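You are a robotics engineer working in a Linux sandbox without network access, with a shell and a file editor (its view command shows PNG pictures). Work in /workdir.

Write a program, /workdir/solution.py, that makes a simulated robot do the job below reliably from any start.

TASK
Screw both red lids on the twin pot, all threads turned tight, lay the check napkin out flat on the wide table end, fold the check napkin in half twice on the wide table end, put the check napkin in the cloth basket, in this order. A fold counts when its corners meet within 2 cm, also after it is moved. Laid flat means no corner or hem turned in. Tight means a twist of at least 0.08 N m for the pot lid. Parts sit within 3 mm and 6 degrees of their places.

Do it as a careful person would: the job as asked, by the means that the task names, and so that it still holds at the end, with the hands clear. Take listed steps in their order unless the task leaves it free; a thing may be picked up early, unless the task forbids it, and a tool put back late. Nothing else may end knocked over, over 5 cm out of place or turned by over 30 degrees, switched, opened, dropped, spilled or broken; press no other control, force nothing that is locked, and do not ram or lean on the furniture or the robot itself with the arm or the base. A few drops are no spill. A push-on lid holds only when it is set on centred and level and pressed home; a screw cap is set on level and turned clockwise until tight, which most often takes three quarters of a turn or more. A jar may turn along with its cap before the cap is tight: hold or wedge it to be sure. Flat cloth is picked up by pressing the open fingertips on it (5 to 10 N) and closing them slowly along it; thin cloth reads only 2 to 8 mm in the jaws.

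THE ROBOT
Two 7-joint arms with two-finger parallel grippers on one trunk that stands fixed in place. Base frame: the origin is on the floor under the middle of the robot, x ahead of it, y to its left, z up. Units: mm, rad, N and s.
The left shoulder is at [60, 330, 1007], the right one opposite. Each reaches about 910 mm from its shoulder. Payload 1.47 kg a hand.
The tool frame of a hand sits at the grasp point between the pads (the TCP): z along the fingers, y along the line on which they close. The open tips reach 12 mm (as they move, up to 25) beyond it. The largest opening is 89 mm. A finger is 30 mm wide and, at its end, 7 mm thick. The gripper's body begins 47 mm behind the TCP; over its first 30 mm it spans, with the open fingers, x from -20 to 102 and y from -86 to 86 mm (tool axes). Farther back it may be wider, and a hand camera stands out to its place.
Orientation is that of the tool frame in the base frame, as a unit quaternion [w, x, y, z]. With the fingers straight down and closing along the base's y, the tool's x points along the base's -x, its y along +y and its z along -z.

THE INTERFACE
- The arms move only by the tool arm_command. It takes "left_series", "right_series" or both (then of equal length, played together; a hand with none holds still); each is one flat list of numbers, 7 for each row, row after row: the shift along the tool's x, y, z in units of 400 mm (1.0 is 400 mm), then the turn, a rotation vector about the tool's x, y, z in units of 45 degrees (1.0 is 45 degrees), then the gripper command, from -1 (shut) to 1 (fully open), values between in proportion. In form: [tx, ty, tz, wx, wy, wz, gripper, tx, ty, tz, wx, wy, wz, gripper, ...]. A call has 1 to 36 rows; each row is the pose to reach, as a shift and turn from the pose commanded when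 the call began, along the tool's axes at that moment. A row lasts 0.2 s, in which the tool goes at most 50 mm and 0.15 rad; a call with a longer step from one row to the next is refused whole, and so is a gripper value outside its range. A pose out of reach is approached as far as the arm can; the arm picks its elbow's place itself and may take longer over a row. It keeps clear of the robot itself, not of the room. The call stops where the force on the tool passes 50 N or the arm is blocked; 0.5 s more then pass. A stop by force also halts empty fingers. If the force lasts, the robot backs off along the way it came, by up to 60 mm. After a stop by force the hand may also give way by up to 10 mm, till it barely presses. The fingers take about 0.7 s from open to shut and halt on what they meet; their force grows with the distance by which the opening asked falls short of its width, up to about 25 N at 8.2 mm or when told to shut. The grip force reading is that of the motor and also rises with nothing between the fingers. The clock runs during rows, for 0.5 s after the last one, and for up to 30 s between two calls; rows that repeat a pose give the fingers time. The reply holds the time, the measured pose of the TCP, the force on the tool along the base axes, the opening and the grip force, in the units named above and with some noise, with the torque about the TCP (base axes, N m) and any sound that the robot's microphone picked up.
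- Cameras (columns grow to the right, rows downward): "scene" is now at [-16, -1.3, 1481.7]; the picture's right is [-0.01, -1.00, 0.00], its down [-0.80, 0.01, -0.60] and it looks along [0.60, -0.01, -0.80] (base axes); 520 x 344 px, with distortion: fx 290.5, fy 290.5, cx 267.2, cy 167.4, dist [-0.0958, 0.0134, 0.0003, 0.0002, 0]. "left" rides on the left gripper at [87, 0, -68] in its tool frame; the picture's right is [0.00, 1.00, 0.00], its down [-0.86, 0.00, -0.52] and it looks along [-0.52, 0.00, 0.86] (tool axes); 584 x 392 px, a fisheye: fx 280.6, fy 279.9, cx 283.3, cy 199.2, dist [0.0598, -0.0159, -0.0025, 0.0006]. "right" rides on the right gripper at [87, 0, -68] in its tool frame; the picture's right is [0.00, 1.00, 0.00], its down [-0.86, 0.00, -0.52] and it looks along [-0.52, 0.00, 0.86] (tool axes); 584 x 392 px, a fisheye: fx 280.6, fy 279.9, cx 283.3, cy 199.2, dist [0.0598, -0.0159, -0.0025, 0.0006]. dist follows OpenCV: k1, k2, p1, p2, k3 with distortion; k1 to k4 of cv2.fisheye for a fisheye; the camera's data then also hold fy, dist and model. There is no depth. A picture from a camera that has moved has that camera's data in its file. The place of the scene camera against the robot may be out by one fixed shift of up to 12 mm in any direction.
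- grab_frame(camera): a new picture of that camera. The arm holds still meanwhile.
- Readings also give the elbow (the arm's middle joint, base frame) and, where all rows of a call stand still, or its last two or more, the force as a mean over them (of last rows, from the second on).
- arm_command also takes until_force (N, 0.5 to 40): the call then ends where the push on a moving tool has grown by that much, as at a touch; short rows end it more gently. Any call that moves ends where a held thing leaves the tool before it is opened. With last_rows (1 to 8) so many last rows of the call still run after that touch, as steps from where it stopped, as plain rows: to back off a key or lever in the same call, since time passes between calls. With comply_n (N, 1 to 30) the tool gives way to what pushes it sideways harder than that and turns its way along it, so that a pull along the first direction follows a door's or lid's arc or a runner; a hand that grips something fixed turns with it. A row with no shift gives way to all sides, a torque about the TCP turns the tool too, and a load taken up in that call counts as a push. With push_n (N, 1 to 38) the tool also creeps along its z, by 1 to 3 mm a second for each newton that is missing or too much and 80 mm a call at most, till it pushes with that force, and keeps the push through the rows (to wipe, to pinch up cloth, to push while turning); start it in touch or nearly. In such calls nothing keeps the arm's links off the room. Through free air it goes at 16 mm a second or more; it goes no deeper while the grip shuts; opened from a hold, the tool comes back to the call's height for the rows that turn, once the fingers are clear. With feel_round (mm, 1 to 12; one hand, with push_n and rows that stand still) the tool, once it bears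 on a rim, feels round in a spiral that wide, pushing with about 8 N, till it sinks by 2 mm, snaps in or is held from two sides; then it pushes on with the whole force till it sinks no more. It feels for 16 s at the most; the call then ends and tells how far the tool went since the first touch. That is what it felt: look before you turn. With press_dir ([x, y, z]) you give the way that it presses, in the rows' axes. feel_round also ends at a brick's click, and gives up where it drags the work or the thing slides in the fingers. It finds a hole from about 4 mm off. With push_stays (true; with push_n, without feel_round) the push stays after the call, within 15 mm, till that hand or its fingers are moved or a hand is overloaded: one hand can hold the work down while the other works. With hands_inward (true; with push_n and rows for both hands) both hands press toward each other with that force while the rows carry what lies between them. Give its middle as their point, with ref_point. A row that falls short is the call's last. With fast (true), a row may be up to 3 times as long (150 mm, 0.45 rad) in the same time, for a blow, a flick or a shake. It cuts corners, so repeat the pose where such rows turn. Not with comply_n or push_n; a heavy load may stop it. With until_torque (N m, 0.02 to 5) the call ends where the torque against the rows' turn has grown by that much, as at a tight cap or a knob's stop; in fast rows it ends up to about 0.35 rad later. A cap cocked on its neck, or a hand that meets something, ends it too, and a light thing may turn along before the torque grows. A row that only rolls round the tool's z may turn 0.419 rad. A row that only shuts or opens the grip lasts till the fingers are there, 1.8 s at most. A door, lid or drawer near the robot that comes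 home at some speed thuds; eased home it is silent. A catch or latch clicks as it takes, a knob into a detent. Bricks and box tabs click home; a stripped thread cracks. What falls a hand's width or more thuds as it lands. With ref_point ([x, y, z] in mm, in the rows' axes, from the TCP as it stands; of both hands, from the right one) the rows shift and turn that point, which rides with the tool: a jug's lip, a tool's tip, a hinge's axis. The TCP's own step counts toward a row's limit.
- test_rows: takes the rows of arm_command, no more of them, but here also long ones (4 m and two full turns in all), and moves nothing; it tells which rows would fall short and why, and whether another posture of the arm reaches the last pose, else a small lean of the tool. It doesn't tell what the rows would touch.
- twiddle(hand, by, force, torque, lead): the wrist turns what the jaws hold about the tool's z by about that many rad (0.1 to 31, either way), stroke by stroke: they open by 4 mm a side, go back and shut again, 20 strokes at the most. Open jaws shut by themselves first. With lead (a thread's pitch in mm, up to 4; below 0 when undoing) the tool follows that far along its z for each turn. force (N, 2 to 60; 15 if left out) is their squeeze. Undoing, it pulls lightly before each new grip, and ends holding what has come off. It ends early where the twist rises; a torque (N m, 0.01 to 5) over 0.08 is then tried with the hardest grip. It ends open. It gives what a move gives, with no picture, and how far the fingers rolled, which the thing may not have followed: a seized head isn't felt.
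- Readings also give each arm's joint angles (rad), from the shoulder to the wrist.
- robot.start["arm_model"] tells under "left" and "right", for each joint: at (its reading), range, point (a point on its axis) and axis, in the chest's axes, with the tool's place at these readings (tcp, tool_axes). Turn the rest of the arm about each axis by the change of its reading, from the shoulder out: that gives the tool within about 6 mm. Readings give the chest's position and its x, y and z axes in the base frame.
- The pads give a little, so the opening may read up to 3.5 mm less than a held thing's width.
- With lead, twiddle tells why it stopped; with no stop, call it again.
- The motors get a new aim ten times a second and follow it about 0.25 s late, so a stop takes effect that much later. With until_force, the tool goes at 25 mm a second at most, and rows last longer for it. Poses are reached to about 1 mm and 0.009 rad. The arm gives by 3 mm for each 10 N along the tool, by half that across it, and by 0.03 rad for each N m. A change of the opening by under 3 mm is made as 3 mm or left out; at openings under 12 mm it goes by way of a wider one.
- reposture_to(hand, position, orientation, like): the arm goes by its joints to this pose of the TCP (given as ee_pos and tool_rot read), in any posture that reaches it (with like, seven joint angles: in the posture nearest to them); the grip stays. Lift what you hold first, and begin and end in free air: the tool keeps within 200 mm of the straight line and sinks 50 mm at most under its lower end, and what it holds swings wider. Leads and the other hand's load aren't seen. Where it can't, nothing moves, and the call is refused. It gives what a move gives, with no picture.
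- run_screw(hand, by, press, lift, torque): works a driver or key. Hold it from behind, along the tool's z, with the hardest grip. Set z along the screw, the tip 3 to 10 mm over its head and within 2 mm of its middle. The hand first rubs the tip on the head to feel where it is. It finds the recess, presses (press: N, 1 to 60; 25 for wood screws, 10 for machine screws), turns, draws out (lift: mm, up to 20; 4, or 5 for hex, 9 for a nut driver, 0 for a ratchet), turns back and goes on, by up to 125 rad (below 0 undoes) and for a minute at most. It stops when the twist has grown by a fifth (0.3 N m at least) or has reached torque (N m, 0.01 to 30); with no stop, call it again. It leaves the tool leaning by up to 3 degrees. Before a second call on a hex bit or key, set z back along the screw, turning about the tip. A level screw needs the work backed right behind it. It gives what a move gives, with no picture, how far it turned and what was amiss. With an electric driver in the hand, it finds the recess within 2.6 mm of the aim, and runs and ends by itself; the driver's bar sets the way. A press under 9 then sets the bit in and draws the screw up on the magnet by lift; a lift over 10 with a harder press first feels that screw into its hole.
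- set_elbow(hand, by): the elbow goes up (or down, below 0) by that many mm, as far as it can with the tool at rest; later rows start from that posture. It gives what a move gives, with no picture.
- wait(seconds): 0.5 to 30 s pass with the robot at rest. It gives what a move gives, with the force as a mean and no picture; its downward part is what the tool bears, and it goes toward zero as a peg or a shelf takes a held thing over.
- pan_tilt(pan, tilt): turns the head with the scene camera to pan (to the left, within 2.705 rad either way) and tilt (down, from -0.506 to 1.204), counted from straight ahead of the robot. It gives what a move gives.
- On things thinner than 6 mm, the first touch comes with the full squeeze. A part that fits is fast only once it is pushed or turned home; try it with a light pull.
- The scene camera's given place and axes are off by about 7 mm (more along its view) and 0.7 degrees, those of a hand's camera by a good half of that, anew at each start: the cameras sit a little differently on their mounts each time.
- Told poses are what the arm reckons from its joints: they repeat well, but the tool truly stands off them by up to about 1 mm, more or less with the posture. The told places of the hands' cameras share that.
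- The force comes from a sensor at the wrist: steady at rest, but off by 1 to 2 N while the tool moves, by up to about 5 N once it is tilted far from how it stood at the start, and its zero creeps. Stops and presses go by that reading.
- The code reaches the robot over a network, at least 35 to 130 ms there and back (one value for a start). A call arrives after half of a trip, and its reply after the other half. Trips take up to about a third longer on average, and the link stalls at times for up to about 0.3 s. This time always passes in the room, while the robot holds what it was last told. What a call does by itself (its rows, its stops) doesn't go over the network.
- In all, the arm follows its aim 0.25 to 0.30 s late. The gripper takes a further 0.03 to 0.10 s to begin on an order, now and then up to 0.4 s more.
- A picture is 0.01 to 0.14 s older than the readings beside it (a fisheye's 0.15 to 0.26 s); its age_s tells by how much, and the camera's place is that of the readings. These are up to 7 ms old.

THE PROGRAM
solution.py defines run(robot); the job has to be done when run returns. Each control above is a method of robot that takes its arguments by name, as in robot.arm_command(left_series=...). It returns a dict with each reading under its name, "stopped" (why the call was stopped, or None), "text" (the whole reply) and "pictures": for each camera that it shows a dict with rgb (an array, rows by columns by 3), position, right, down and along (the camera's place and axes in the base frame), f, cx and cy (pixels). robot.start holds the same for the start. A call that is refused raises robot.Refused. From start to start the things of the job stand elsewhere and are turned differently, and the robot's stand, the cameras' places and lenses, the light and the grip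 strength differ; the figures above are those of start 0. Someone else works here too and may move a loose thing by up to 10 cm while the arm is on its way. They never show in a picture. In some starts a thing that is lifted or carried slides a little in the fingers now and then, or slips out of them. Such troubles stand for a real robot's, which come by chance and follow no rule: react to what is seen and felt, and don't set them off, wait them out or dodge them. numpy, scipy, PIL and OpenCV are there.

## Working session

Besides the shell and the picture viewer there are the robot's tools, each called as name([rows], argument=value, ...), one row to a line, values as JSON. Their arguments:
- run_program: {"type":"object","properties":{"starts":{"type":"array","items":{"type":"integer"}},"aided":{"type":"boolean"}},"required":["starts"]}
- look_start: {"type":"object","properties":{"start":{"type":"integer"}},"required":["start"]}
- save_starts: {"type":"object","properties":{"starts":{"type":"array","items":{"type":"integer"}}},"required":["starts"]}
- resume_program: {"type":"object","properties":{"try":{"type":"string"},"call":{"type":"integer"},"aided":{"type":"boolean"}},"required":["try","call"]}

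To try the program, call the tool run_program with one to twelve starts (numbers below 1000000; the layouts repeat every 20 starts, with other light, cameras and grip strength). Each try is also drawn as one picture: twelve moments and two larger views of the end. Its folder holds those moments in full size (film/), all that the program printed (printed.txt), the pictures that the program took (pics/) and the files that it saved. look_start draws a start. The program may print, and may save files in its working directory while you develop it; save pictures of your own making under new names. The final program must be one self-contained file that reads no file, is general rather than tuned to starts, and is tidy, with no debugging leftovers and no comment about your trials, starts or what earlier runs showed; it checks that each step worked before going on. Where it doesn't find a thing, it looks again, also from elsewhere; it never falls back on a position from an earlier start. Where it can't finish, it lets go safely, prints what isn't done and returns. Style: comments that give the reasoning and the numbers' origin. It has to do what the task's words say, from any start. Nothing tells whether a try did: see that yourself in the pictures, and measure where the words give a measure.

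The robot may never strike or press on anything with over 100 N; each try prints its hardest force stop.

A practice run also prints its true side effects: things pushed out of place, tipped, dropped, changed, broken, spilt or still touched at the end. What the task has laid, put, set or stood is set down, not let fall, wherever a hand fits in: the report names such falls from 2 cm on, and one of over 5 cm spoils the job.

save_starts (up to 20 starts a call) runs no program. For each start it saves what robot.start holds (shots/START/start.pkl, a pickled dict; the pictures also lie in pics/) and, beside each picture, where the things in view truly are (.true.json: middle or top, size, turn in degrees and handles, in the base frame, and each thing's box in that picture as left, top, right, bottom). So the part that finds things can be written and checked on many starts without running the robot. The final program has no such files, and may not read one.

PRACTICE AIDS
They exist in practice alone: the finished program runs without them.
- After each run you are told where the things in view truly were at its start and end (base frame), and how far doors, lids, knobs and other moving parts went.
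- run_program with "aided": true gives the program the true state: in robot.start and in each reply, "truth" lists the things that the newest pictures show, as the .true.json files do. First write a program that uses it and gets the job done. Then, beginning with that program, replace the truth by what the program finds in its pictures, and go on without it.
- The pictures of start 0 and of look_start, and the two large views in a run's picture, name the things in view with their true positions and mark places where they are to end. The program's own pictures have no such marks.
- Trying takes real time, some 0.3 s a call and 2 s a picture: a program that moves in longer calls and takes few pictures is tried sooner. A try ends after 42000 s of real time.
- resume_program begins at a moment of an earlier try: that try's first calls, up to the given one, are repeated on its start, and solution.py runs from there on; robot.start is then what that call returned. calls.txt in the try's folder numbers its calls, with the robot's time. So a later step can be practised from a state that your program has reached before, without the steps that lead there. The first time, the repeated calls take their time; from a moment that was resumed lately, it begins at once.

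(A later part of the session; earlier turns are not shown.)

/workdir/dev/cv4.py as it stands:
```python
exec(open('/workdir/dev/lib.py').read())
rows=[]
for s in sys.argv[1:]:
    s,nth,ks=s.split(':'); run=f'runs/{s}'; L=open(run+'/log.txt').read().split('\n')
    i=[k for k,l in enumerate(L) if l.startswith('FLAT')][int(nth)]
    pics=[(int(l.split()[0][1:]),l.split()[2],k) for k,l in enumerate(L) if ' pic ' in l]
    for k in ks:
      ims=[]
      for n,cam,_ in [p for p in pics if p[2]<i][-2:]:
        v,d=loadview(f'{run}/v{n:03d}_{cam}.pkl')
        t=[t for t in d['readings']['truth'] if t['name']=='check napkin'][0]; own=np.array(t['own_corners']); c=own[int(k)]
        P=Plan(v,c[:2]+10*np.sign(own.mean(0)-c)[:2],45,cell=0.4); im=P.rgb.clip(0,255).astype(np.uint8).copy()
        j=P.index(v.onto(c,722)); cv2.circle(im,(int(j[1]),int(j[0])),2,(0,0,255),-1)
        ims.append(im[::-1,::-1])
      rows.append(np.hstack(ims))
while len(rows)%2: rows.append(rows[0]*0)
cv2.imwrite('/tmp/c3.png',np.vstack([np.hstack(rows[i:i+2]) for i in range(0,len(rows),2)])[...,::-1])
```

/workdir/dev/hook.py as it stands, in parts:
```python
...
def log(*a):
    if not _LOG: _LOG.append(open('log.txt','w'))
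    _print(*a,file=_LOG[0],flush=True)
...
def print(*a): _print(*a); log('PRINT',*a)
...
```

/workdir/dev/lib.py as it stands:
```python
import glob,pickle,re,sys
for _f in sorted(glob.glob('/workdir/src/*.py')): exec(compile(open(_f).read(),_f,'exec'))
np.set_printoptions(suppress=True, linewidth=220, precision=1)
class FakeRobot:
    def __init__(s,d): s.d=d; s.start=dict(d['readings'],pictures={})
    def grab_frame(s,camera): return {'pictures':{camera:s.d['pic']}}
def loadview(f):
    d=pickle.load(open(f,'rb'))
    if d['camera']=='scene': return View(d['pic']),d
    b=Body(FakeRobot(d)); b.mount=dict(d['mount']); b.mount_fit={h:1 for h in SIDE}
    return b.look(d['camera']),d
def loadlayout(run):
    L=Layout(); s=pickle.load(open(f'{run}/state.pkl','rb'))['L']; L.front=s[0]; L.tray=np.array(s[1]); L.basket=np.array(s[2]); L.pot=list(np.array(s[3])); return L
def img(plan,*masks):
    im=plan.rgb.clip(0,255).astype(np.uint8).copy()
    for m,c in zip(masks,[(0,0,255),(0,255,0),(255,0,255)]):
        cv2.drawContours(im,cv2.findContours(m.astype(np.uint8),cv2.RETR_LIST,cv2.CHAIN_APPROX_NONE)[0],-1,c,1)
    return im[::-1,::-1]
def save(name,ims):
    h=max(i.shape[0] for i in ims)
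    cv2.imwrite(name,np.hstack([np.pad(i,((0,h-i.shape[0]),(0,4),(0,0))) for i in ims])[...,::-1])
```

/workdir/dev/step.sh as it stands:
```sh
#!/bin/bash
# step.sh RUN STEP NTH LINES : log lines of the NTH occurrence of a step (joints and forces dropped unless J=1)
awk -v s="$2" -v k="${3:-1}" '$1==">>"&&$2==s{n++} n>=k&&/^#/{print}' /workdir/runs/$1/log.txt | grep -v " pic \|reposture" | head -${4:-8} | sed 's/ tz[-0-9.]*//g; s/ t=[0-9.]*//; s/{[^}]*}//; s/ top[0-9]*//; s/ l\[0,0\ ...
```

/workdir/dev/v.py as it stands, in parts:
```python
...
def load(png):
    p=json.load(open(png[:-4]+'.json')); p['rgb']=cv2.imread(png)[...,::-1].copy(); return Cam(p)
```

```bash
cd /workdir; cat > dev/sum.py <<'E'
import glob,re,sys
for f in sorted(glob.glob(f'/workdir/runs/{sys.argv[1]}*/log.txt')):
    out=[]
    for l in open(f):
        if l.startswith('>> '):
            k=l.split()[1]; out.append({'take_long_hem':'LONG','take_near_hem':'NEAR','swap_to_flap':'s','catch_lowest':'c','draw_out':'d','iron':'i','fold_lengthwise':'F1','fold_crosswise':'F2','put_in_basket':'B'}.get(k,''))
        if l.startswith('MEAS'): m=re.search(r'strip (\S+) packet (\S+)',l); last=m.groups()
        if l.startswith('TRUE'):
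            d=eval(re.search(r'\]\] (\[.*?\])',l).group(1))
            out.append(f"[{sorted(d)[1]:.0f} m{float(last[0]):.0f}]" if max(d)>300 else f"[{max(d):.0f} m{float(last[1]):.0f}]")
        if l.startswith('PRINT'): out.append('<'+l[6:].strip().replace('napkin: ','')[:34]+'>')
    print(f.split('/')[-2],' '.join(o for o in out if o))
E
python3 dev/sum.py 108; python3 dev/f2.py 108; for s in 184 187; do echo == $s; grep -E "^(FLAT|IRON|PRINT)" runs/108_start$s/log.txt | cut -c1-190; done
```

```text
108_start184 LONG c c s d i i i F1 [4 m4] F2 <the far hand holds the upper layer> LONG c s d i F1 [6 m4] F2 <the far hand holds the upper layer> LONG c s d <a corner is turned in> NEAR d <TIME UP> <real 3564>
108_start185 LONG c s d i i i F1 [2 m1] F2 [4 m2] B [4 m4] <done> <real 1593>
108_start186 LONG c s d i i F1 [9 m4] F2 <the far hand holds the upper layer> LONG c c s d i i F1 [4 m3] F2 [13 m10] B [10 m10] <done> <real 3460>
108_start187 LONG c s c s d <a corner is turned in> NEAR d i <a corner is turned in> LONG c s d i F1 [2 m4] F2 [14 m6] B [3 m6] <done> <real 3016>
108_start188 LONG c s d i i F1 [3 m9] F2 [8 m9] B [6 m8] <done> <real 1657>
108_start189 LONG c s d i i i i F1 [4 m3] F2 [6 m4] B [6 m8] <done> <real 1650>
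108_start190 LONG c <the napkin is not in the fingers> LONG c c s d i i F1 [11 m4] F2 [9 m9] B [10 m10] <done> <real 2343>
108_start191 LONG c s c c s d i i F1 [4 m3] F2 [9 m3] B [8 m3] <done> <real 2465>
108_start192 LONG c c s d i F1 [4 m4] F2 [16 m8] B [7 m11] <done> <real 1863>
108_start193 LONG c c s d i F1 [22 m3] F2 [24 m6] B [10 m10] <done> <real 1871>
108_start194 LONG c s d i i i F1 [2 m8] F2 [6 m5] B [4 m5] <done> <real 1770>
108_start195 LONG c s c c s d i F1 [5 m8] F2 [14 m6] B [3 m4] <done> <real 2468>
184  L in(01,23) [8.2 9.2] mid [-2.9 -2.9] slide [ 8.2 -6.2] gath [-20, 10, 9, -20] op 5.2/2.7 2.1/2.3 2.1/2.3 hangdx 0 dz 2 err napkin: the far hand holds the upp []
184  L in(01,23) [8.2 8.2] mid [-1.6 -2.1] slide [ 6.7 -4.2] gath [-20, 11, 13, -19] op 2.3/2.3 2.1/2.3 2.1/2.3 hangdx 0 dz 3 err napkin: the far hand holds the upp []
185  L in(01,23) [8.8 8.8] mid [-0.3 -1.3] slide [ 7.1 -2.1] gath [-16, 13, 16, -16] op 3.5/4.9 2.7/4.1 2.7/4.1 hangdx 0 dz 0 err 3.7 ['1.7']
186  L in(01,23) [9.8 9.3] mid [ 0.7 -0.8] slide [ 8.5 -2.8] gath [-18, 13, 14, -18] op 4.0/3.6 2.2/3.2 2.2/3.2 hangdx 0 dz 4 err napkin: the far hand holds the upp []
186  L in(01,23) [5.7 9.2] mid [-1.  -0.5] slide [ 9.3 -1.5] gath [-16, 15, 15, -16] op 4.3/3.6 4.3/3.6 4.3/3.6 hangdx 5 dz 5 err 13.2 ['9.9']
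187  L in(01,23) [7.  8.5] mid [-0.5 -0.5] slide [ 8.1 -3.1] gath [-18, 13, 13, -18] op 4.4/3.6 3.9/3.1 3.9/3.1 hangdx 6 dz 6 err 14.2 ['6.3']
188  L in(01,23) [9.2 9.2] mid [1.3 1.3] slide [ 6.3 -3.1] gath [-19, 12, 11, -19] op 3.4/2.7 3.0/2.7 3.0/2.7 hangdx 0 dz 2 err 8.1 ['9.2']
189  L in(01,23) [7.  7.5] mid [-0.6 -0.6] slide [ 7.7 -5.1] gath [-20, 11, 11, -21] op 3.6/4.4 2.9/3.1 2.9/3.1 hangdx 0 dz 0 err 6.5 ['3.8']
190  L in(01,23) [6.6 6.1] mid [-1.1  1.4] slide [ 8.3 -4. ] gath [11, -19, -19, 11] op 4.8/4.4 4.8/3.6 4.8/3.6 hangdx -5 dz -5 err 9.0 ['9.3']
191  L in(01,23) [4.5 4.5] mid [-0.5 -0.5] slide [ 7.7 -3.8] gath [-18, 11, 11, -17] op 3.6/2.8 3.2/2.8 3.2/2.8 hangdx -3 dz -4 err 9.4 ['2.6']
192  L in(01,23) [6.7 8.2] mid [-1.8 -1.8] slide [ 6.1 -2.8] gath [-17, 14, 16, -17] op 3.6/4.0 2.9/3.2 2.9/3.2 hangdx 4 dz 3 err 16.0 ['8.5']
193  L in(01,23) [5.5 1.5] mid [-2.6 -5.1] slide [ 6.3 -4.4] gath [-18, 10, 9, -18] op 5.1/3.2 5.1/2.4 5.1/2.4 hangdx -4 dz 8 err 23.7 ['5.5']
194  L in(01,23) [10.1 11.1] mid [-1. -1.] slide [ 8.1 -1.7] gath [-17, 14, 15, -17] op 4.4/4.4 3.3/3.7 3.0/3.7 hangdx 5 dz 5 err 5.9 ['5.1']
195  L in(01,23) [3.  3.5] mid [2.5 0. ] slide [ 6.5 -2.6] gath [-17, 15, 14, -17] op 3.5/3.5 3.5/3.1 3.5/3.1 hangdx 0 dz 1 err 14.3 ['6.4']
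== 184
FLAT blunt [14, 11, 12, 28] over [12, 9, 9, 24] lack [24, 0, 18, 41] shear 12.2 c0:in3z1 c1:in-0z6 c2:in0z1 c3:in5z1 off[-3. -1.] tskew 21 1.0
IRON {'l': 'down', 'r': 'flat'} [3, 1] 12.2
FLAT blunt [12, 12, 11, 18] over [12, 11, 9, 15] lack [40, 0, 5, 9] shear 3.8 c0:in2z1 c1:in-0z7 c2:in1z3 c3:in-0z1 off[-0. -0.] tskew 5 1.0
IRON {'l': 'flat', 'r': 'flat'} [3, 1] 3.8
FLAT blunt [11, 12, 9, 18] over [11, 12, 9, 14] lack [38, 0, 2, 11] shear 0.6 c0:in2z1 c1:in-0z6 c2:in1z3 c3:in-0z1 off[ 0. -1.] tskew 1 1.0
IRON {'l': 'down', 'r': 'flat'} [3, 1] 0.6
FLAT blunt [11, 11, 11, 16] over [11, 11, 9, 12] lack [28, 0, 0, 3] shear -1.6 c0:in1z1 c1:in-0z6 c2:in1z3 c3:in-0z1 off[ 1. -1.] tskew -3 1.0
PRINT napkin: the far hand holds the upper layer only
FLAT blunt [14, 12, 12, 15] over [12, 12, 9, 16] lack [1, 2, 30, 126] shear 13.2 c0:in0z1 c1:in1z6 c2:in-1z2 c3:in1z1 off[-4.  1.] tskew 17 0.97
IRON {'l': 'flat', 'r': 'flat'} [3, 1] 13.2
FLAT blunt [14, 11, 11, 16] over [14, 11, 9, 12] lack [8, 1, 8, 21] shear -1.8 c0:in1z1 c1:in1z6 c2:in0z2 c3:in1z1 off[-1. -0.] tskew -3 1.0
PRINT napkin: the far hand holds the upper layer only
FLAT blunt [11, 12, 12, 16] over [11, 11, 12, 15] lack [0, 2, 36, 351] shear 15.3 c0:in-2z1 c1:in-1z5 c2:in-2z1 c3:in7z2 off[-6.  3.] tskew 23 0.96
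PRINT napkin: a corner is turned in
PRINT TIME UP
PRINT real 3564
== 187
FLAT blunt [12, 10, 9, 25] over [11, 12, 9, 24] lack [1, 267, 4, 61] shear -6.1 c0:in-4z1 c1:in7z16 c2:in-2z1 c3:in6z1 off[-1. -2.] tskew 9 0.98
PRINT napkin: a corner is turned in
FLAT blunt [11, 9, 9, 24] over [12, 8, 9, 22] lack [6, 236, 14, 53] shear -1.8 c0:in-2z1 c1:in8z15 c2:in-2z1 c3:in6z1 off[ 1. -1.] tskew 11 1.0
IRON {'l': 'down', 'r': 'flat'} [3, 1] 0
FLAT blunt [11, 12, 11, 15] over [9, 11, 9, 15] lack [3, 272, 2, 14] shear -3.5 c0:in-3z1 c1:in13z19 c2:in-1z1 c3:in1z1 off[ 3. -1.] tskew 9 0.99
PRINT napkin: a corner is turned in
FLAT blunt [12, 11, 14, 14] over [11, 12, 9, 16] lack [14, 147, 24, 18] shear 9.3 c0:in1z3 c1:in8z17 c2:in-0z1 c3:in0z1 off[ 1. -0.] tskew 18 0.99
IRON {'l': 'flat', 'r': 'flat'} [3, 1] 9.3
FLAT blunt [14, 9, 14, 15] over [11, 9, 8, 15] lack [83, 96, 5, 19] shear -0.4 c0:in0z3 c1:in4z12 c2:in-0z1 c3:in2z1 off[ 4. -1.] tskew 2 1.0
PRINT done
PRINT real 3016
```

```bash
cd /workdir && for s in 193 190 192 195 186; do echo == $s; grep -E "^(FLAT|IRON|PRINT|TRUE|MEAS)" runs/108_start$s/log.txt | cut -c1-190; done; dev/step.sh runs/108_start193 fold_lengthwise 1 16 | cut -c1-260; python3 dev/cv4.py 108_start193:0:0123 108_start193:1:0123
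```

```text
== 193
FLAT blunt [15, 12, 12, 11] over [12, 12, 11, 14] lack [70, 0, 12, 154] shear 8.5 c0:in4z1 c1:in2z6 c2:in1z2 c3:in13z20 off[-1. -1.] tskew 21 0.99
IRON {'l': 'flat', 'r': 'flat'} [3, 1] 8.5
FLAT blunt [14, 11, 14, 14] over [11, 11, 11, 12] lack [97, 0, 11, 133] shear -0.1 c0:in4z1 c1:in3z7 c2:in3z3 c3:in13z20 off[-0. -1.] tskew 10 0.99
MEAS [[356, 214], [353, -203], [492, -208], [496, 214]] [416.3, 139.7, 422.1, 139.9] strip 2.8 packet 422.3
TRUE [[489, 210, 721], [489, -204, 721], [489, -203, 727], [481, 204, 741]] [414.0, 413.0, 22.4, 6.1, 408.6, 407.3] top 741.0 0.51
MEAS [[357, 183], [356, -27], [496, -28], [495, 186]] [209.6, 140.1, 213.5, 138.3] strip 3.8 packet 5.5
TRUE [[490, -24, 721], [492, -26, 721], [493, -25, 729], [482, -6, 720]] [2.8, 8.6, 19.7, 8.1, 22.4, 23.7] top 731.0 0.25
MEAS [[397, 469], [398, 256], [539, 254], [539, 470]] [213.2, 141.4, 215.6, 142.2] strip 8.3 packet 10.1
TRUE [[533, 262, 726], [536, 259, 726], [535, 259, 735], [536, 262, 725]] [4.2, 9.7, 3.2, 9.1, 3.2, 10.5] top 735.0 0.25
PRINT done
PRINT real 1871
== 190
PRINT napkin: the napkin is not in the fingers
FLAT blunt [12, 18, 11, 9] over [9, 15, 14, 11] lack [40, 1, 209, 51] shear 15.5 c2:in-4z1 c3:in1z1 c0:in1z1 c1:in2z11 off[-4.  1.] tskew 20 0.98
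IRON {'l': 'flat', 'r': 'down'} [3, 1] 15.5
FLAT blunt [12, 15, 14, 11] over [11, 15, 11, 12] lack [53, 13, 11, 18] shear -5.0 c2:in-3z1 c3:in1z1 c0:in-3z1 c1:in3z10 off[-2.  2.] tskew -2 0.99
IRON {'l': 'flat', 'r': 'flat'} [0, 2] 5.0
FLAT blunt [11, 14, 15, 11] over [9, 15, 12, 12] lack [0, 4, 15, 2] shear 1.2 c2:in-2z1 c3:in0z1 c0:in-2z1 c1:in1z10 off[-1.  1.] tskew 5 0.99
MEAS [[418, 241], [400, -171], [537, -177], [557, 243]] [412.1, 136.7, 421.2, 139.2] strip 3.5 packet 420.5
TRUE [[536, -176, 725], [551, 237, 731], [551, 241, 721], [535, -175, 724]] [413.3, 417.3, 1.7, 10.8, 412.4, 416.3] top 731.0 0.51
MEAS [[420, 217], [413, 6], [555, 1], [558, 216]] [211.5, 141.4, 215.2, 138.1] strip 6.2 packet 9.3
TRUE [[552, 7, 727], [553, 10, 721], [556, 5, 721], [550, 4, 727]] [6.8, 7.5, 3.6, 5.8, 9.0, 8.5] top 733.0 0.26
MEAS [[448, 503], [446, 288], [590, 288], [590, 502]] [214.5, 143.9, 214.3, 141.3] strip 12.5 packet 10.0
TRUE [[585, 291, 734], [589, 293, 725], [590, 291, 726], [586, 293, 734]] [10.0, 9.4, 2.2, 2.4, 9.5, 9.2] top 736.0 0.26
PRINT done
PRINT real 2343
== 192
FLAT blunt [12, 11, 11, 19] over [11, 12, 9, 16] lack [19, 0, 84, 13] shear 10.7 c0:in0z1 c1:in-1z7 c2:in0z1 c3:in-2z1 off[-3. -2.] tskew 12 1.0
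IRON {'l': 'down', 'r': 'flat'} [3, 1] 10.7
FLAT blunt [12, 11, 12, 16] over [9, 11, 9, 14] lack [27, 0, 14, 10] shear -0.5 c0:in0z1 c1:in-1z7 c2:in-0z1 c3:in-1z1 off[-1. -2.] tskew -3 1.0
MEAS [[412, 251], [402, -164], [538, -171], [552, 248]] [415.1, 136.4, 419.6, 140.5] strip 4.2 packet 417.3
TRUE [[545, 246, 721], [538, -169, 721], [537, -170, 723], [549, 247, 721]] [415.1, 416.1, 4.1, 2.4, 416.1, 417.2] top 728.0 0.51
MEAS [[412, 217], [417, 6], [559, 8], [551, 223]] [211.6, 141.5, 214.7, 139.3] strip 6.7 packet 8.5
TRUE [[551, 12, 723], [551, 10, 724], [555, 13, 729], [555, 25, 728]] [2.2, 7.3, 14.5, 7.1, 16.0, 12.0] top 736.0 0.26
MEAS [[443, 496], [455, 282], [599, 291], [584, 505]] [214.3, 144.5, 214.6, 141.9] strip 13.4 packet 11.1
TRUE [[594, 298, 729], [593, 297, 729], [592, 295, 732], [595, 300, 728]] [1.4, 4.7, 2.4, 3.7, 3.7, 7.1] top 737.0 0.26
PRINT done
PRINT real 1863
== 195
FLAT blunt [14, 11, 12, 15] over [9, 11, 14, 18] lack [0, 0, 78, 128] shear -12.3 c0:in0z1 c1:in5z11 c2:in6z1 c3:in5z1 off[-5.  3.] tskew -24 0.97
IRON {'l': 'flat', 'r': 'flat'} [0, 2] 12.3
FLAT blunt [11, 10, 14, 15] over [9, 12, 11, 16] lack [2, 0, 3, 20] shear 0.9 c0:in-3z1 c1:in3z11 c2:in-2z1 c3:in1z1 off[-2. -1.] tskew 11 0.98
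MEAS [[454, 229], [465, -182], [601, -187], [595, 236]] [410.6, 136.3, 422.3, 141.0] strip 7.6 packet 422.6
TRUE [[590, 233, 721], [594, -175, 727], [596, -179, 725], [589, 232, 722]] [408.1, 412.1, 1.7, 4.9, 407.1, 411.1] top 734.0 0.51
MEAS [[458, 218], [460, 8], [601, 9], [595, 223]] [210.2, 141.2, 213.6, 137.2] strip 6.0 packet 6.4
TRUE [[598, 13, 726], [596, 12, 726], [596, 14, 727], [596, 26, 729]] [2.2, 2.4, 13.5, 2.2, 14.3, 12.2] top 732.0 0.26
MEAS [[492, 512], [484, 298], [625, 295], [634, 506]] [214.6, 141.6, 211.0, 141.7] strip 11.4 packet 4.4
TRUE [[624, 297, 731], [622, 299, 731], [622, 299, 732], [622, 298, 729]] [2.8, 3.0, 3.0, 1.0, 2.2, 3.2] top 739.0 0.26
PRINT done
PRINT real 2468
== 186
FLAT blunt [9, 14, 14, 12] over [11, 12, 11, 12] lack [0, 0, 77, 1] shear 14.9 c0:in1z3 c1:in1z5 c2:in1z1 c3:in-1z9 off[-4.  1.] tskew 19 0.98
IRON {'l': 'flat', 'r': 'flat'} [3, 1] 14.9
FLAT blunt [9, 12, 11, 12] over [9, 12, 11, 11] lack [0, 0, 24, 10] shear -3.4 c0:in-0z3 c1:in0z5 c2:in-2z1 c3:in3z10 off[-1.  2.] tskew -1 1.0
IRON {'l': 'flat', 'r': 'flat'} [0, 2] 3.4
FLAT blunt [14, 12, 14, 14] over [9, 9, 14, 11] lack [0, 0, 17, 8] shear 1.7 c0:in-0z1 c1:in0z5 c2:in-1z1 c3:in1z10 off[-0.  2.] tskew 6 0.99
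MEAS [[454, 146], [452, -272], [590, -273], [594, 148]] [417.4, 137.5, 421.3, 140.3] strip 4.2 packet 420.6
TRUE [[592, 147, 721], [591, -268, 721], [591, -269, 721], [591, 145, 730]] [415.0, 416.0, 9.3, 1.0, 413.1, 414.1] top 732.0 0.51
PRINT napkin: the far hand holds the upper layer only
FLAT blunt [14, 14, 15, 15] over [14, 11, 11, 12] lack [6, 200, 9, 14] shear -7.9 c0:in-0z1 c1:in8z13 c2:in-0z1 c3:in2z1 off[1. 1.] tskew -4 0.99
IRON {'l': 'flat', 'r': 'flat'} [0, 2] 7.9
FLAT blunt [16, 12, 11, 18] over [15, 11, 11, 15] lack [17, 129, 3, 2] shear 3.1 c0:in0z1 c1:in6z13 c2:in1z1 c3:in0z1 off[2. 1.] tskew 9 0.98
IRON {'l': 'down', 'r': 'flat'} [3, 1] 3.1
FLAT blunt [11, 15, 12, 12] over [11, 11, 9, 12] lack [6, 56, 0, 2] shear -1.0 c0:in0z1 c1:in5z12 c2:in-0z1 c3:in1z1 off[2. 1.] tskew 1 0.99
MEAS [[455, 134], [454, -282], [591, -287], [596, 135]] [415.7, 136.7, 422.2, 140.2] strip 3.3 packet 422.4
TRUE [[590, 133, 721], [586, -282, 721], [589, -281, 721], [594, 133, 721]] [415.0, 414.0, 4.0, 3.2, 415.1, 414.0] top 729.0 0.5
MEAS [[456, 116], [453, -95], [598, -95], [595, 118]] [211.1, 144.8, 213.2, 138.2] strip 13.2 packet 9.9
TRUE [[596, -89, 724], [589, -92, 722], [592, -90, 724], [600, -85, 724]] [7.9, 4.1, 5.7, 4.1, 13.2, 9.4] top 732.0 0.27
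MEAS [[484, 398], [494, 184], [637, 190], [627, 405]] [214.1, 143.3, 214.9, 142.4] strip 11.0 packet 10.3
TRUE [[635, 200, 729], [627, 196, 728], [630, 198, 729], [637, 199, 729]] [9.0, 5.4, 2.2, 3.7, 10.5, 7.1] top 736.0 0.26
PRINT done
PRINT real 3460awk: fatal: cannot open file `/workdir/runs/runs/108_start193/log.txt' for reading: No such file or directory
```

View /tmp/c3.png

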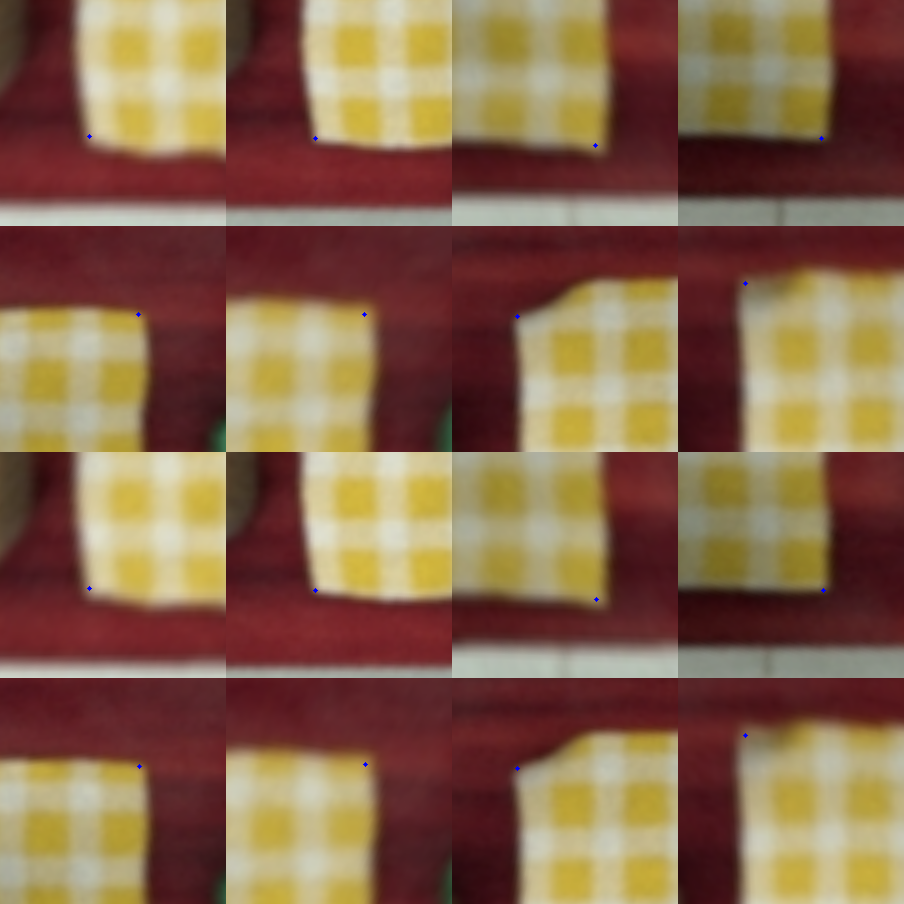

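```bash
cd /workdir && time python3 dev/i3.py 093 094 095 096 097 098 108 && python3 - <<'E'
import numpy as np
np.set_printoptions(suppress=True,linewidth=200,precision=1)
R=np.load('/tmp/i3.npy'); print(R.shape)
blunt=np.maximum(R[:,6],R[:,9]); d=R[:,10]-R[:,7]; dl=R[:,11]-R[:,8]
for name,sel in (('sharp',blunt<18),('mid',(blunt>=18)&(blunt<21)),('blunt',blunt>=21)):
  print(name)
  for lo,hi in ((0,3),(3,6),(6,9),(9,12),(12,16),(16,99)):
    s=sel&(R[:,5]>=lo)&(R[:,5]<hi)
    if s.sum(): print(' z',lo,hi,s.sum(),'dgap',np.percentile(d[s],[2,10,50,90,98]),'gap over',np.percentile(R[s,10],[2,10,50,90,98]),'dlack',np.percentile(dl[s],[2,10,50,90,98]))
E
```

```text
(1092, 12)
sharp
 z 0 3 604 dgap [-2.4 -1.6 -0.1  1.2  2. ] gap over [-1.3  0.3  3.1  7.   9.1] dlack [-34.9 -13.    0.5  38.   85.8]
 z 3 6 127 dgap [-1.4 -0.4  0.7  1.9  3. ] gap over [-2.2 -0.9  1.5  8.6 10.8] dlack [-16.   -7.4   0.   51.8  92. ]
 z 6 9 166 dgap [-0.3  0.4  1.5  2.7  3.5] gap over [-3.3 -1.3  0.7  2.9  5.1] dlack [-6.7 -2.   0.  10.5 44. ]
 z 9 12 35 dgap [1.1 1.5 2.5 4.1 6.2] gap over [-1.2  0.1  2.1  9.  11.1] dlack [ -2.6   0.    3.  113.8 160.6]
 z 12 16 12 dgap [-4.6 -4.   1.7  4.3  5.8] gap over [ 3.   3.1  5.5  9.6 10.1] dlack [-188.3 -134.7   98.5  153.8  245.7]
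 z 16 99 15 dgap [0.2 0.5 3.6 6.2 7.5] gap over [ 5.   5.2  7.1 11.1 11.4] dlack [-12.    9.6 123.  200.6 216. ]
mid
 z 0 3 28 dgap [-1.7  0.1  1.   2.   2.1] gap over [2.3 2.9 4.2 6.8 9.5] dlack [-24.2  -0.2   8.   39.1  79.3]
 z 9 12 4 dgap [0.9 1.1 1.8 2.3 2.4] gap over [2.6 2.8 4.9 6.5 6.6] dlack [ 3.1  3.3 19.5 46.9 51. ]
blunt
 z 0 3 68 dgap [-0.4  0.7  2.5  3.7  4.5] gap over [ 4.2  5.3  8.7 11.6 13.2] dlack [ -2.6   9.7  83.  160.3 183.3]
 z 3 6 1 dgap [-0.9 -0.9 -0.9 -0.9 -0.9] gap over [9.5 9.5 9.5 9.5 9.5] dlack [104. 104. 104. 104. 104.]
 z 6 9 17 dgap [-0.8 -0.2  0.6  1.8  2.1] gap over [4.9 6.  6.7 7.1 7.8] dlack [-8.7 -3.6  9.  16.4 21.8]
 z 9 12 14 dgap [0.8 1.6 2.6 3.9 4.4] gap over [4.7 5.9 7.5 9.  9.5] dlack [ 4.8  9.1 29.  58.8 88.1]
 z 12 16 1 dgap [3.9 3.9 3.9 3.9 3.9] gap over [4.8 4.8 4.8 4.8 4.8] dlack [17. 17. 17. 17. 17.]
real	0m38.271s
user	0m36.121s
sys	0m1.712s
```

```bash
cd /workdir && python3 - <<'E'
import numpy as np
np.set_printoptions(suppress=True,linewidth=200,precision=1)
R=np.load('/tmp/i3.npy')
blunt=np.maximum(R[:,6],R[:,9]); d=R[:,10]-R[:,7]; m=(R[:,11]+R[:,8])/2; sel=blunt<18
for name,rule in (('lack>100',m>100),('over>100',R[:,11]>100),('d>2',d>2),('d>2|l>100',(d>2)|(m>100)),('d+m/60>2.5',d+m/60>2.5),('gapover>7',R[:,10]>7)):
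    print(name,[f"z{lo}:{(rule&s).sum()}/{s.sum()}" for lo,hi in ((0,3),(3,6),(6,9),(9,12),(12,16),(16,99)) for s in [sel&(R[:,5]>=lo)&(R[:,5]<hi)]])
print(np.column_stack([R,d,m])[sel&(R[:,5]>=12)])
E
grep -h -A1 -E "^IRON.*'up'" runs/09[78]*/log.txt runs/108*/log.txt | head -0; for f in runs/09[78]*/log.txt runs/108*/log.txt; do grep -E "^(FLAT|IRON)" $f | grep -B1 -A1 "'up'" | cut -c1-150; done
```

```text
lack>100 ['z0:70/604', 'z3:17/127', 'z6:3/166', 'z9:4/35', 'z12:9/12', 'z16:10/15']
over>100 ['z0:82/604', 'z3:19/127', 'z6:3/166', 'z9:4/35', 'z12:11/12', 'z16:15/15']
d>2 ['z0:16/604', 'z3:12/127', 'z6:46/166', 'z9:24/35', 'z12:6/12', 'z16:12/15']
d>2|l>100 ['z0:79/604', 'z3:24/127', 'z6:48/166', 'z9:24/35', 'z12:11/12', 'z16:15/15']
d+m/60>2.5 ['z0:51/604', 'z3:20/127', 'z6:25/166', 'z9:21/35', 'z12:8/12', 'z16:15/15']
gapover>7 ['z0:60/604', 'z3:18/127', 'z6:2/166', 'z9:4/35', 'z12:5/12', 'z16:9/15']
[[121.  226.    3.    3.    8.   17.   12.7   2.    1.   11.3   5.  102.    3.   51.5]
 [121.  235.    3.    3.    8.   16.   12.7   3.1   8.   10.6   5.4 138.    2.3  73. ]
 [121.  249.    3.    3.    8.   16.    9.9   1.9   5.   11.3   5.  128.    3.1  66.5]
 [122.  213.    1.    2.    2.   14.   11.3   7.8 295.   12.7   3.1  92.   -4.7 193.5]
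 [122.  223.    1.    2.    2.   14.   11.3   7.2 259.    9.9   3.  123.   -4.3 191. ]
 [122.  232.    1.    2.    1.   14.   12.7   5.8 241.   11.3   3.8 118.   -1.9 179.5]
 [135.  164.    1.    2.    4.   16.    9.9   6.5 177.   12.7   7.1 219.    0.6 198. ]
 [135.  173.    1.    2.    5.   16.    9.9   7.1 241.   11.3   7.3 229.    0.2 235. ]
 [135.  182.    1.    2.    5.   16.    9.9   8.  320.   11.3   8.4 308.    0.4 314. ]
 [157.  275.    1.    3.    9.   12.   15.6   7.4  99.   12.7   9.6 190.    2.2 144.5]
 [157.  284.    1.    3.    9.   13.    9.9   5.4  88.   14.1   9.5 194.    4.1 141. ]
 [161.  248.    3.    3.    6.   17.   12.    6.3 131.   11.3   9.7 216.    3.4 173.5]
 [161.  257.    3.    3.    5.   16.   12.7   3.3  24.   11.3   6.8 127.    3.6  75.5]
 [165.  211.    3.    3.   10.   15.   12.7   4.8  30.   11.3   9.2 148.    4.3  89. ]
 [165.  220.    3.    3.   12.   15.   11.3   5.9  61.   12.7  10.2 190.    4.3 125.5]
 [172.   65.    1.    1.   15.   21.   12.7   5.3  41.   14.1  11.4 244.    6.2 142.5]
 [172.   74.    1.    1.   10.   17.   11.3   1.5   0.   14.1   6.9 101.    5.4  50.5]
 [186.  192.    1.    1.    8.   13.   12.7   5.5 167.   12.7   5.9 257.    0.4 212. ]
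 [186.  201.    1.    1.    6.   13.   12.7   3.9  47.   11.3   5.1 203.    1.2 125. ]
 [186.  210.    1.    1.    5.   12.   14.1   2.2   5.   11.3   3.3 139.    1.1  72. ]
 [187.   79.    1.    1.    7.   16.    9.9  -1.2 118.   12.7   6.8 308.    8.  213. ]
 [187.  106.    1.    1.    8.   15.   11.3   2.5  89.    9.9   8.7 360.    6.2 224.5]
 [187.  116.    1.    1.   13.   19.   12.7   5.2 179.   12.7  10.6 400.    5.5 289.5]
 [187.  168.    1.    1.    8.   17.   10.6   2.6  51.   11.3   7.1 248.    4.4 149.5]
 [187.  178.    1.    1.    4.   12.   11.3   0.8  33.   11.3   3.1 116.    2.3  74.5]
 [193.   72.    3.    3.   13.   20.   11.3   4.5  68.   12.7  10.1 215.    5.6 141.5]
 [193.   81.    3.    3.   13.   20.   14.1   5.2  46.   14.1  11.4 239.    6.2 142.5]]
FLAT blunt [18, 12, 12, 9] over [24, 11, 11, 9] shear 8.4 c3:in10z10 c2:in-3z1 c1:in0z1 c0:in-3z1 off[-1. -0.] tskew -1
IRON {'l': 'up', 'r': 'flat'} [0, 2] 0
IRON {'l': 'flat', 'r': 'flat'} [3, 1] 8.4
FLAT blunt [11, 11, 11, 19] over [11, 12, 9, 19] shear 12.7 c0:in2z1 c1:in5z10 c2:in4z6 c3:in0z1 off[-1.  0.] tskew 13
IRON {'l': 'up', 'r': 'flat'} [3, 1] 12.7
FLAT blunt [12, 11, 9, 18] over [9, 11, 9, 18] shear -9.4 c0:in-0z1 c1:in3z7 c2:in1z5 c3:in2z1 off[-1.  0.] tskew -12
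FLAT blunt [15, 12, 14, 10] over [21, 12, 12, 9] shear 5.0 c3:in8z10 c2:in-2z2 c1:in-1z1 c0:in-1z5 off[4. 2.] tskew -4
IRON {'l': 'up', 'r': 'flat'} [0, 2] 0
IRON {'l': 'flat', 'r': 'flat'} [3, 1] 5.0
FLAT blunt [19, 11, 12, 11] over [24, 11, 12, 11] lack [50, 0, 126, 106] shear 11.7 c3:in16z10 c2:in-5z1 c1:in0z1 c0:in-1z1 off[-4.  3.] tskew -2 0.98
IRON {'l': 'up', 'r': 'flat'} [0, 2] 0
IRON {'l': 'flat', 'r': 'flat'} [3, 1] 11.7
```

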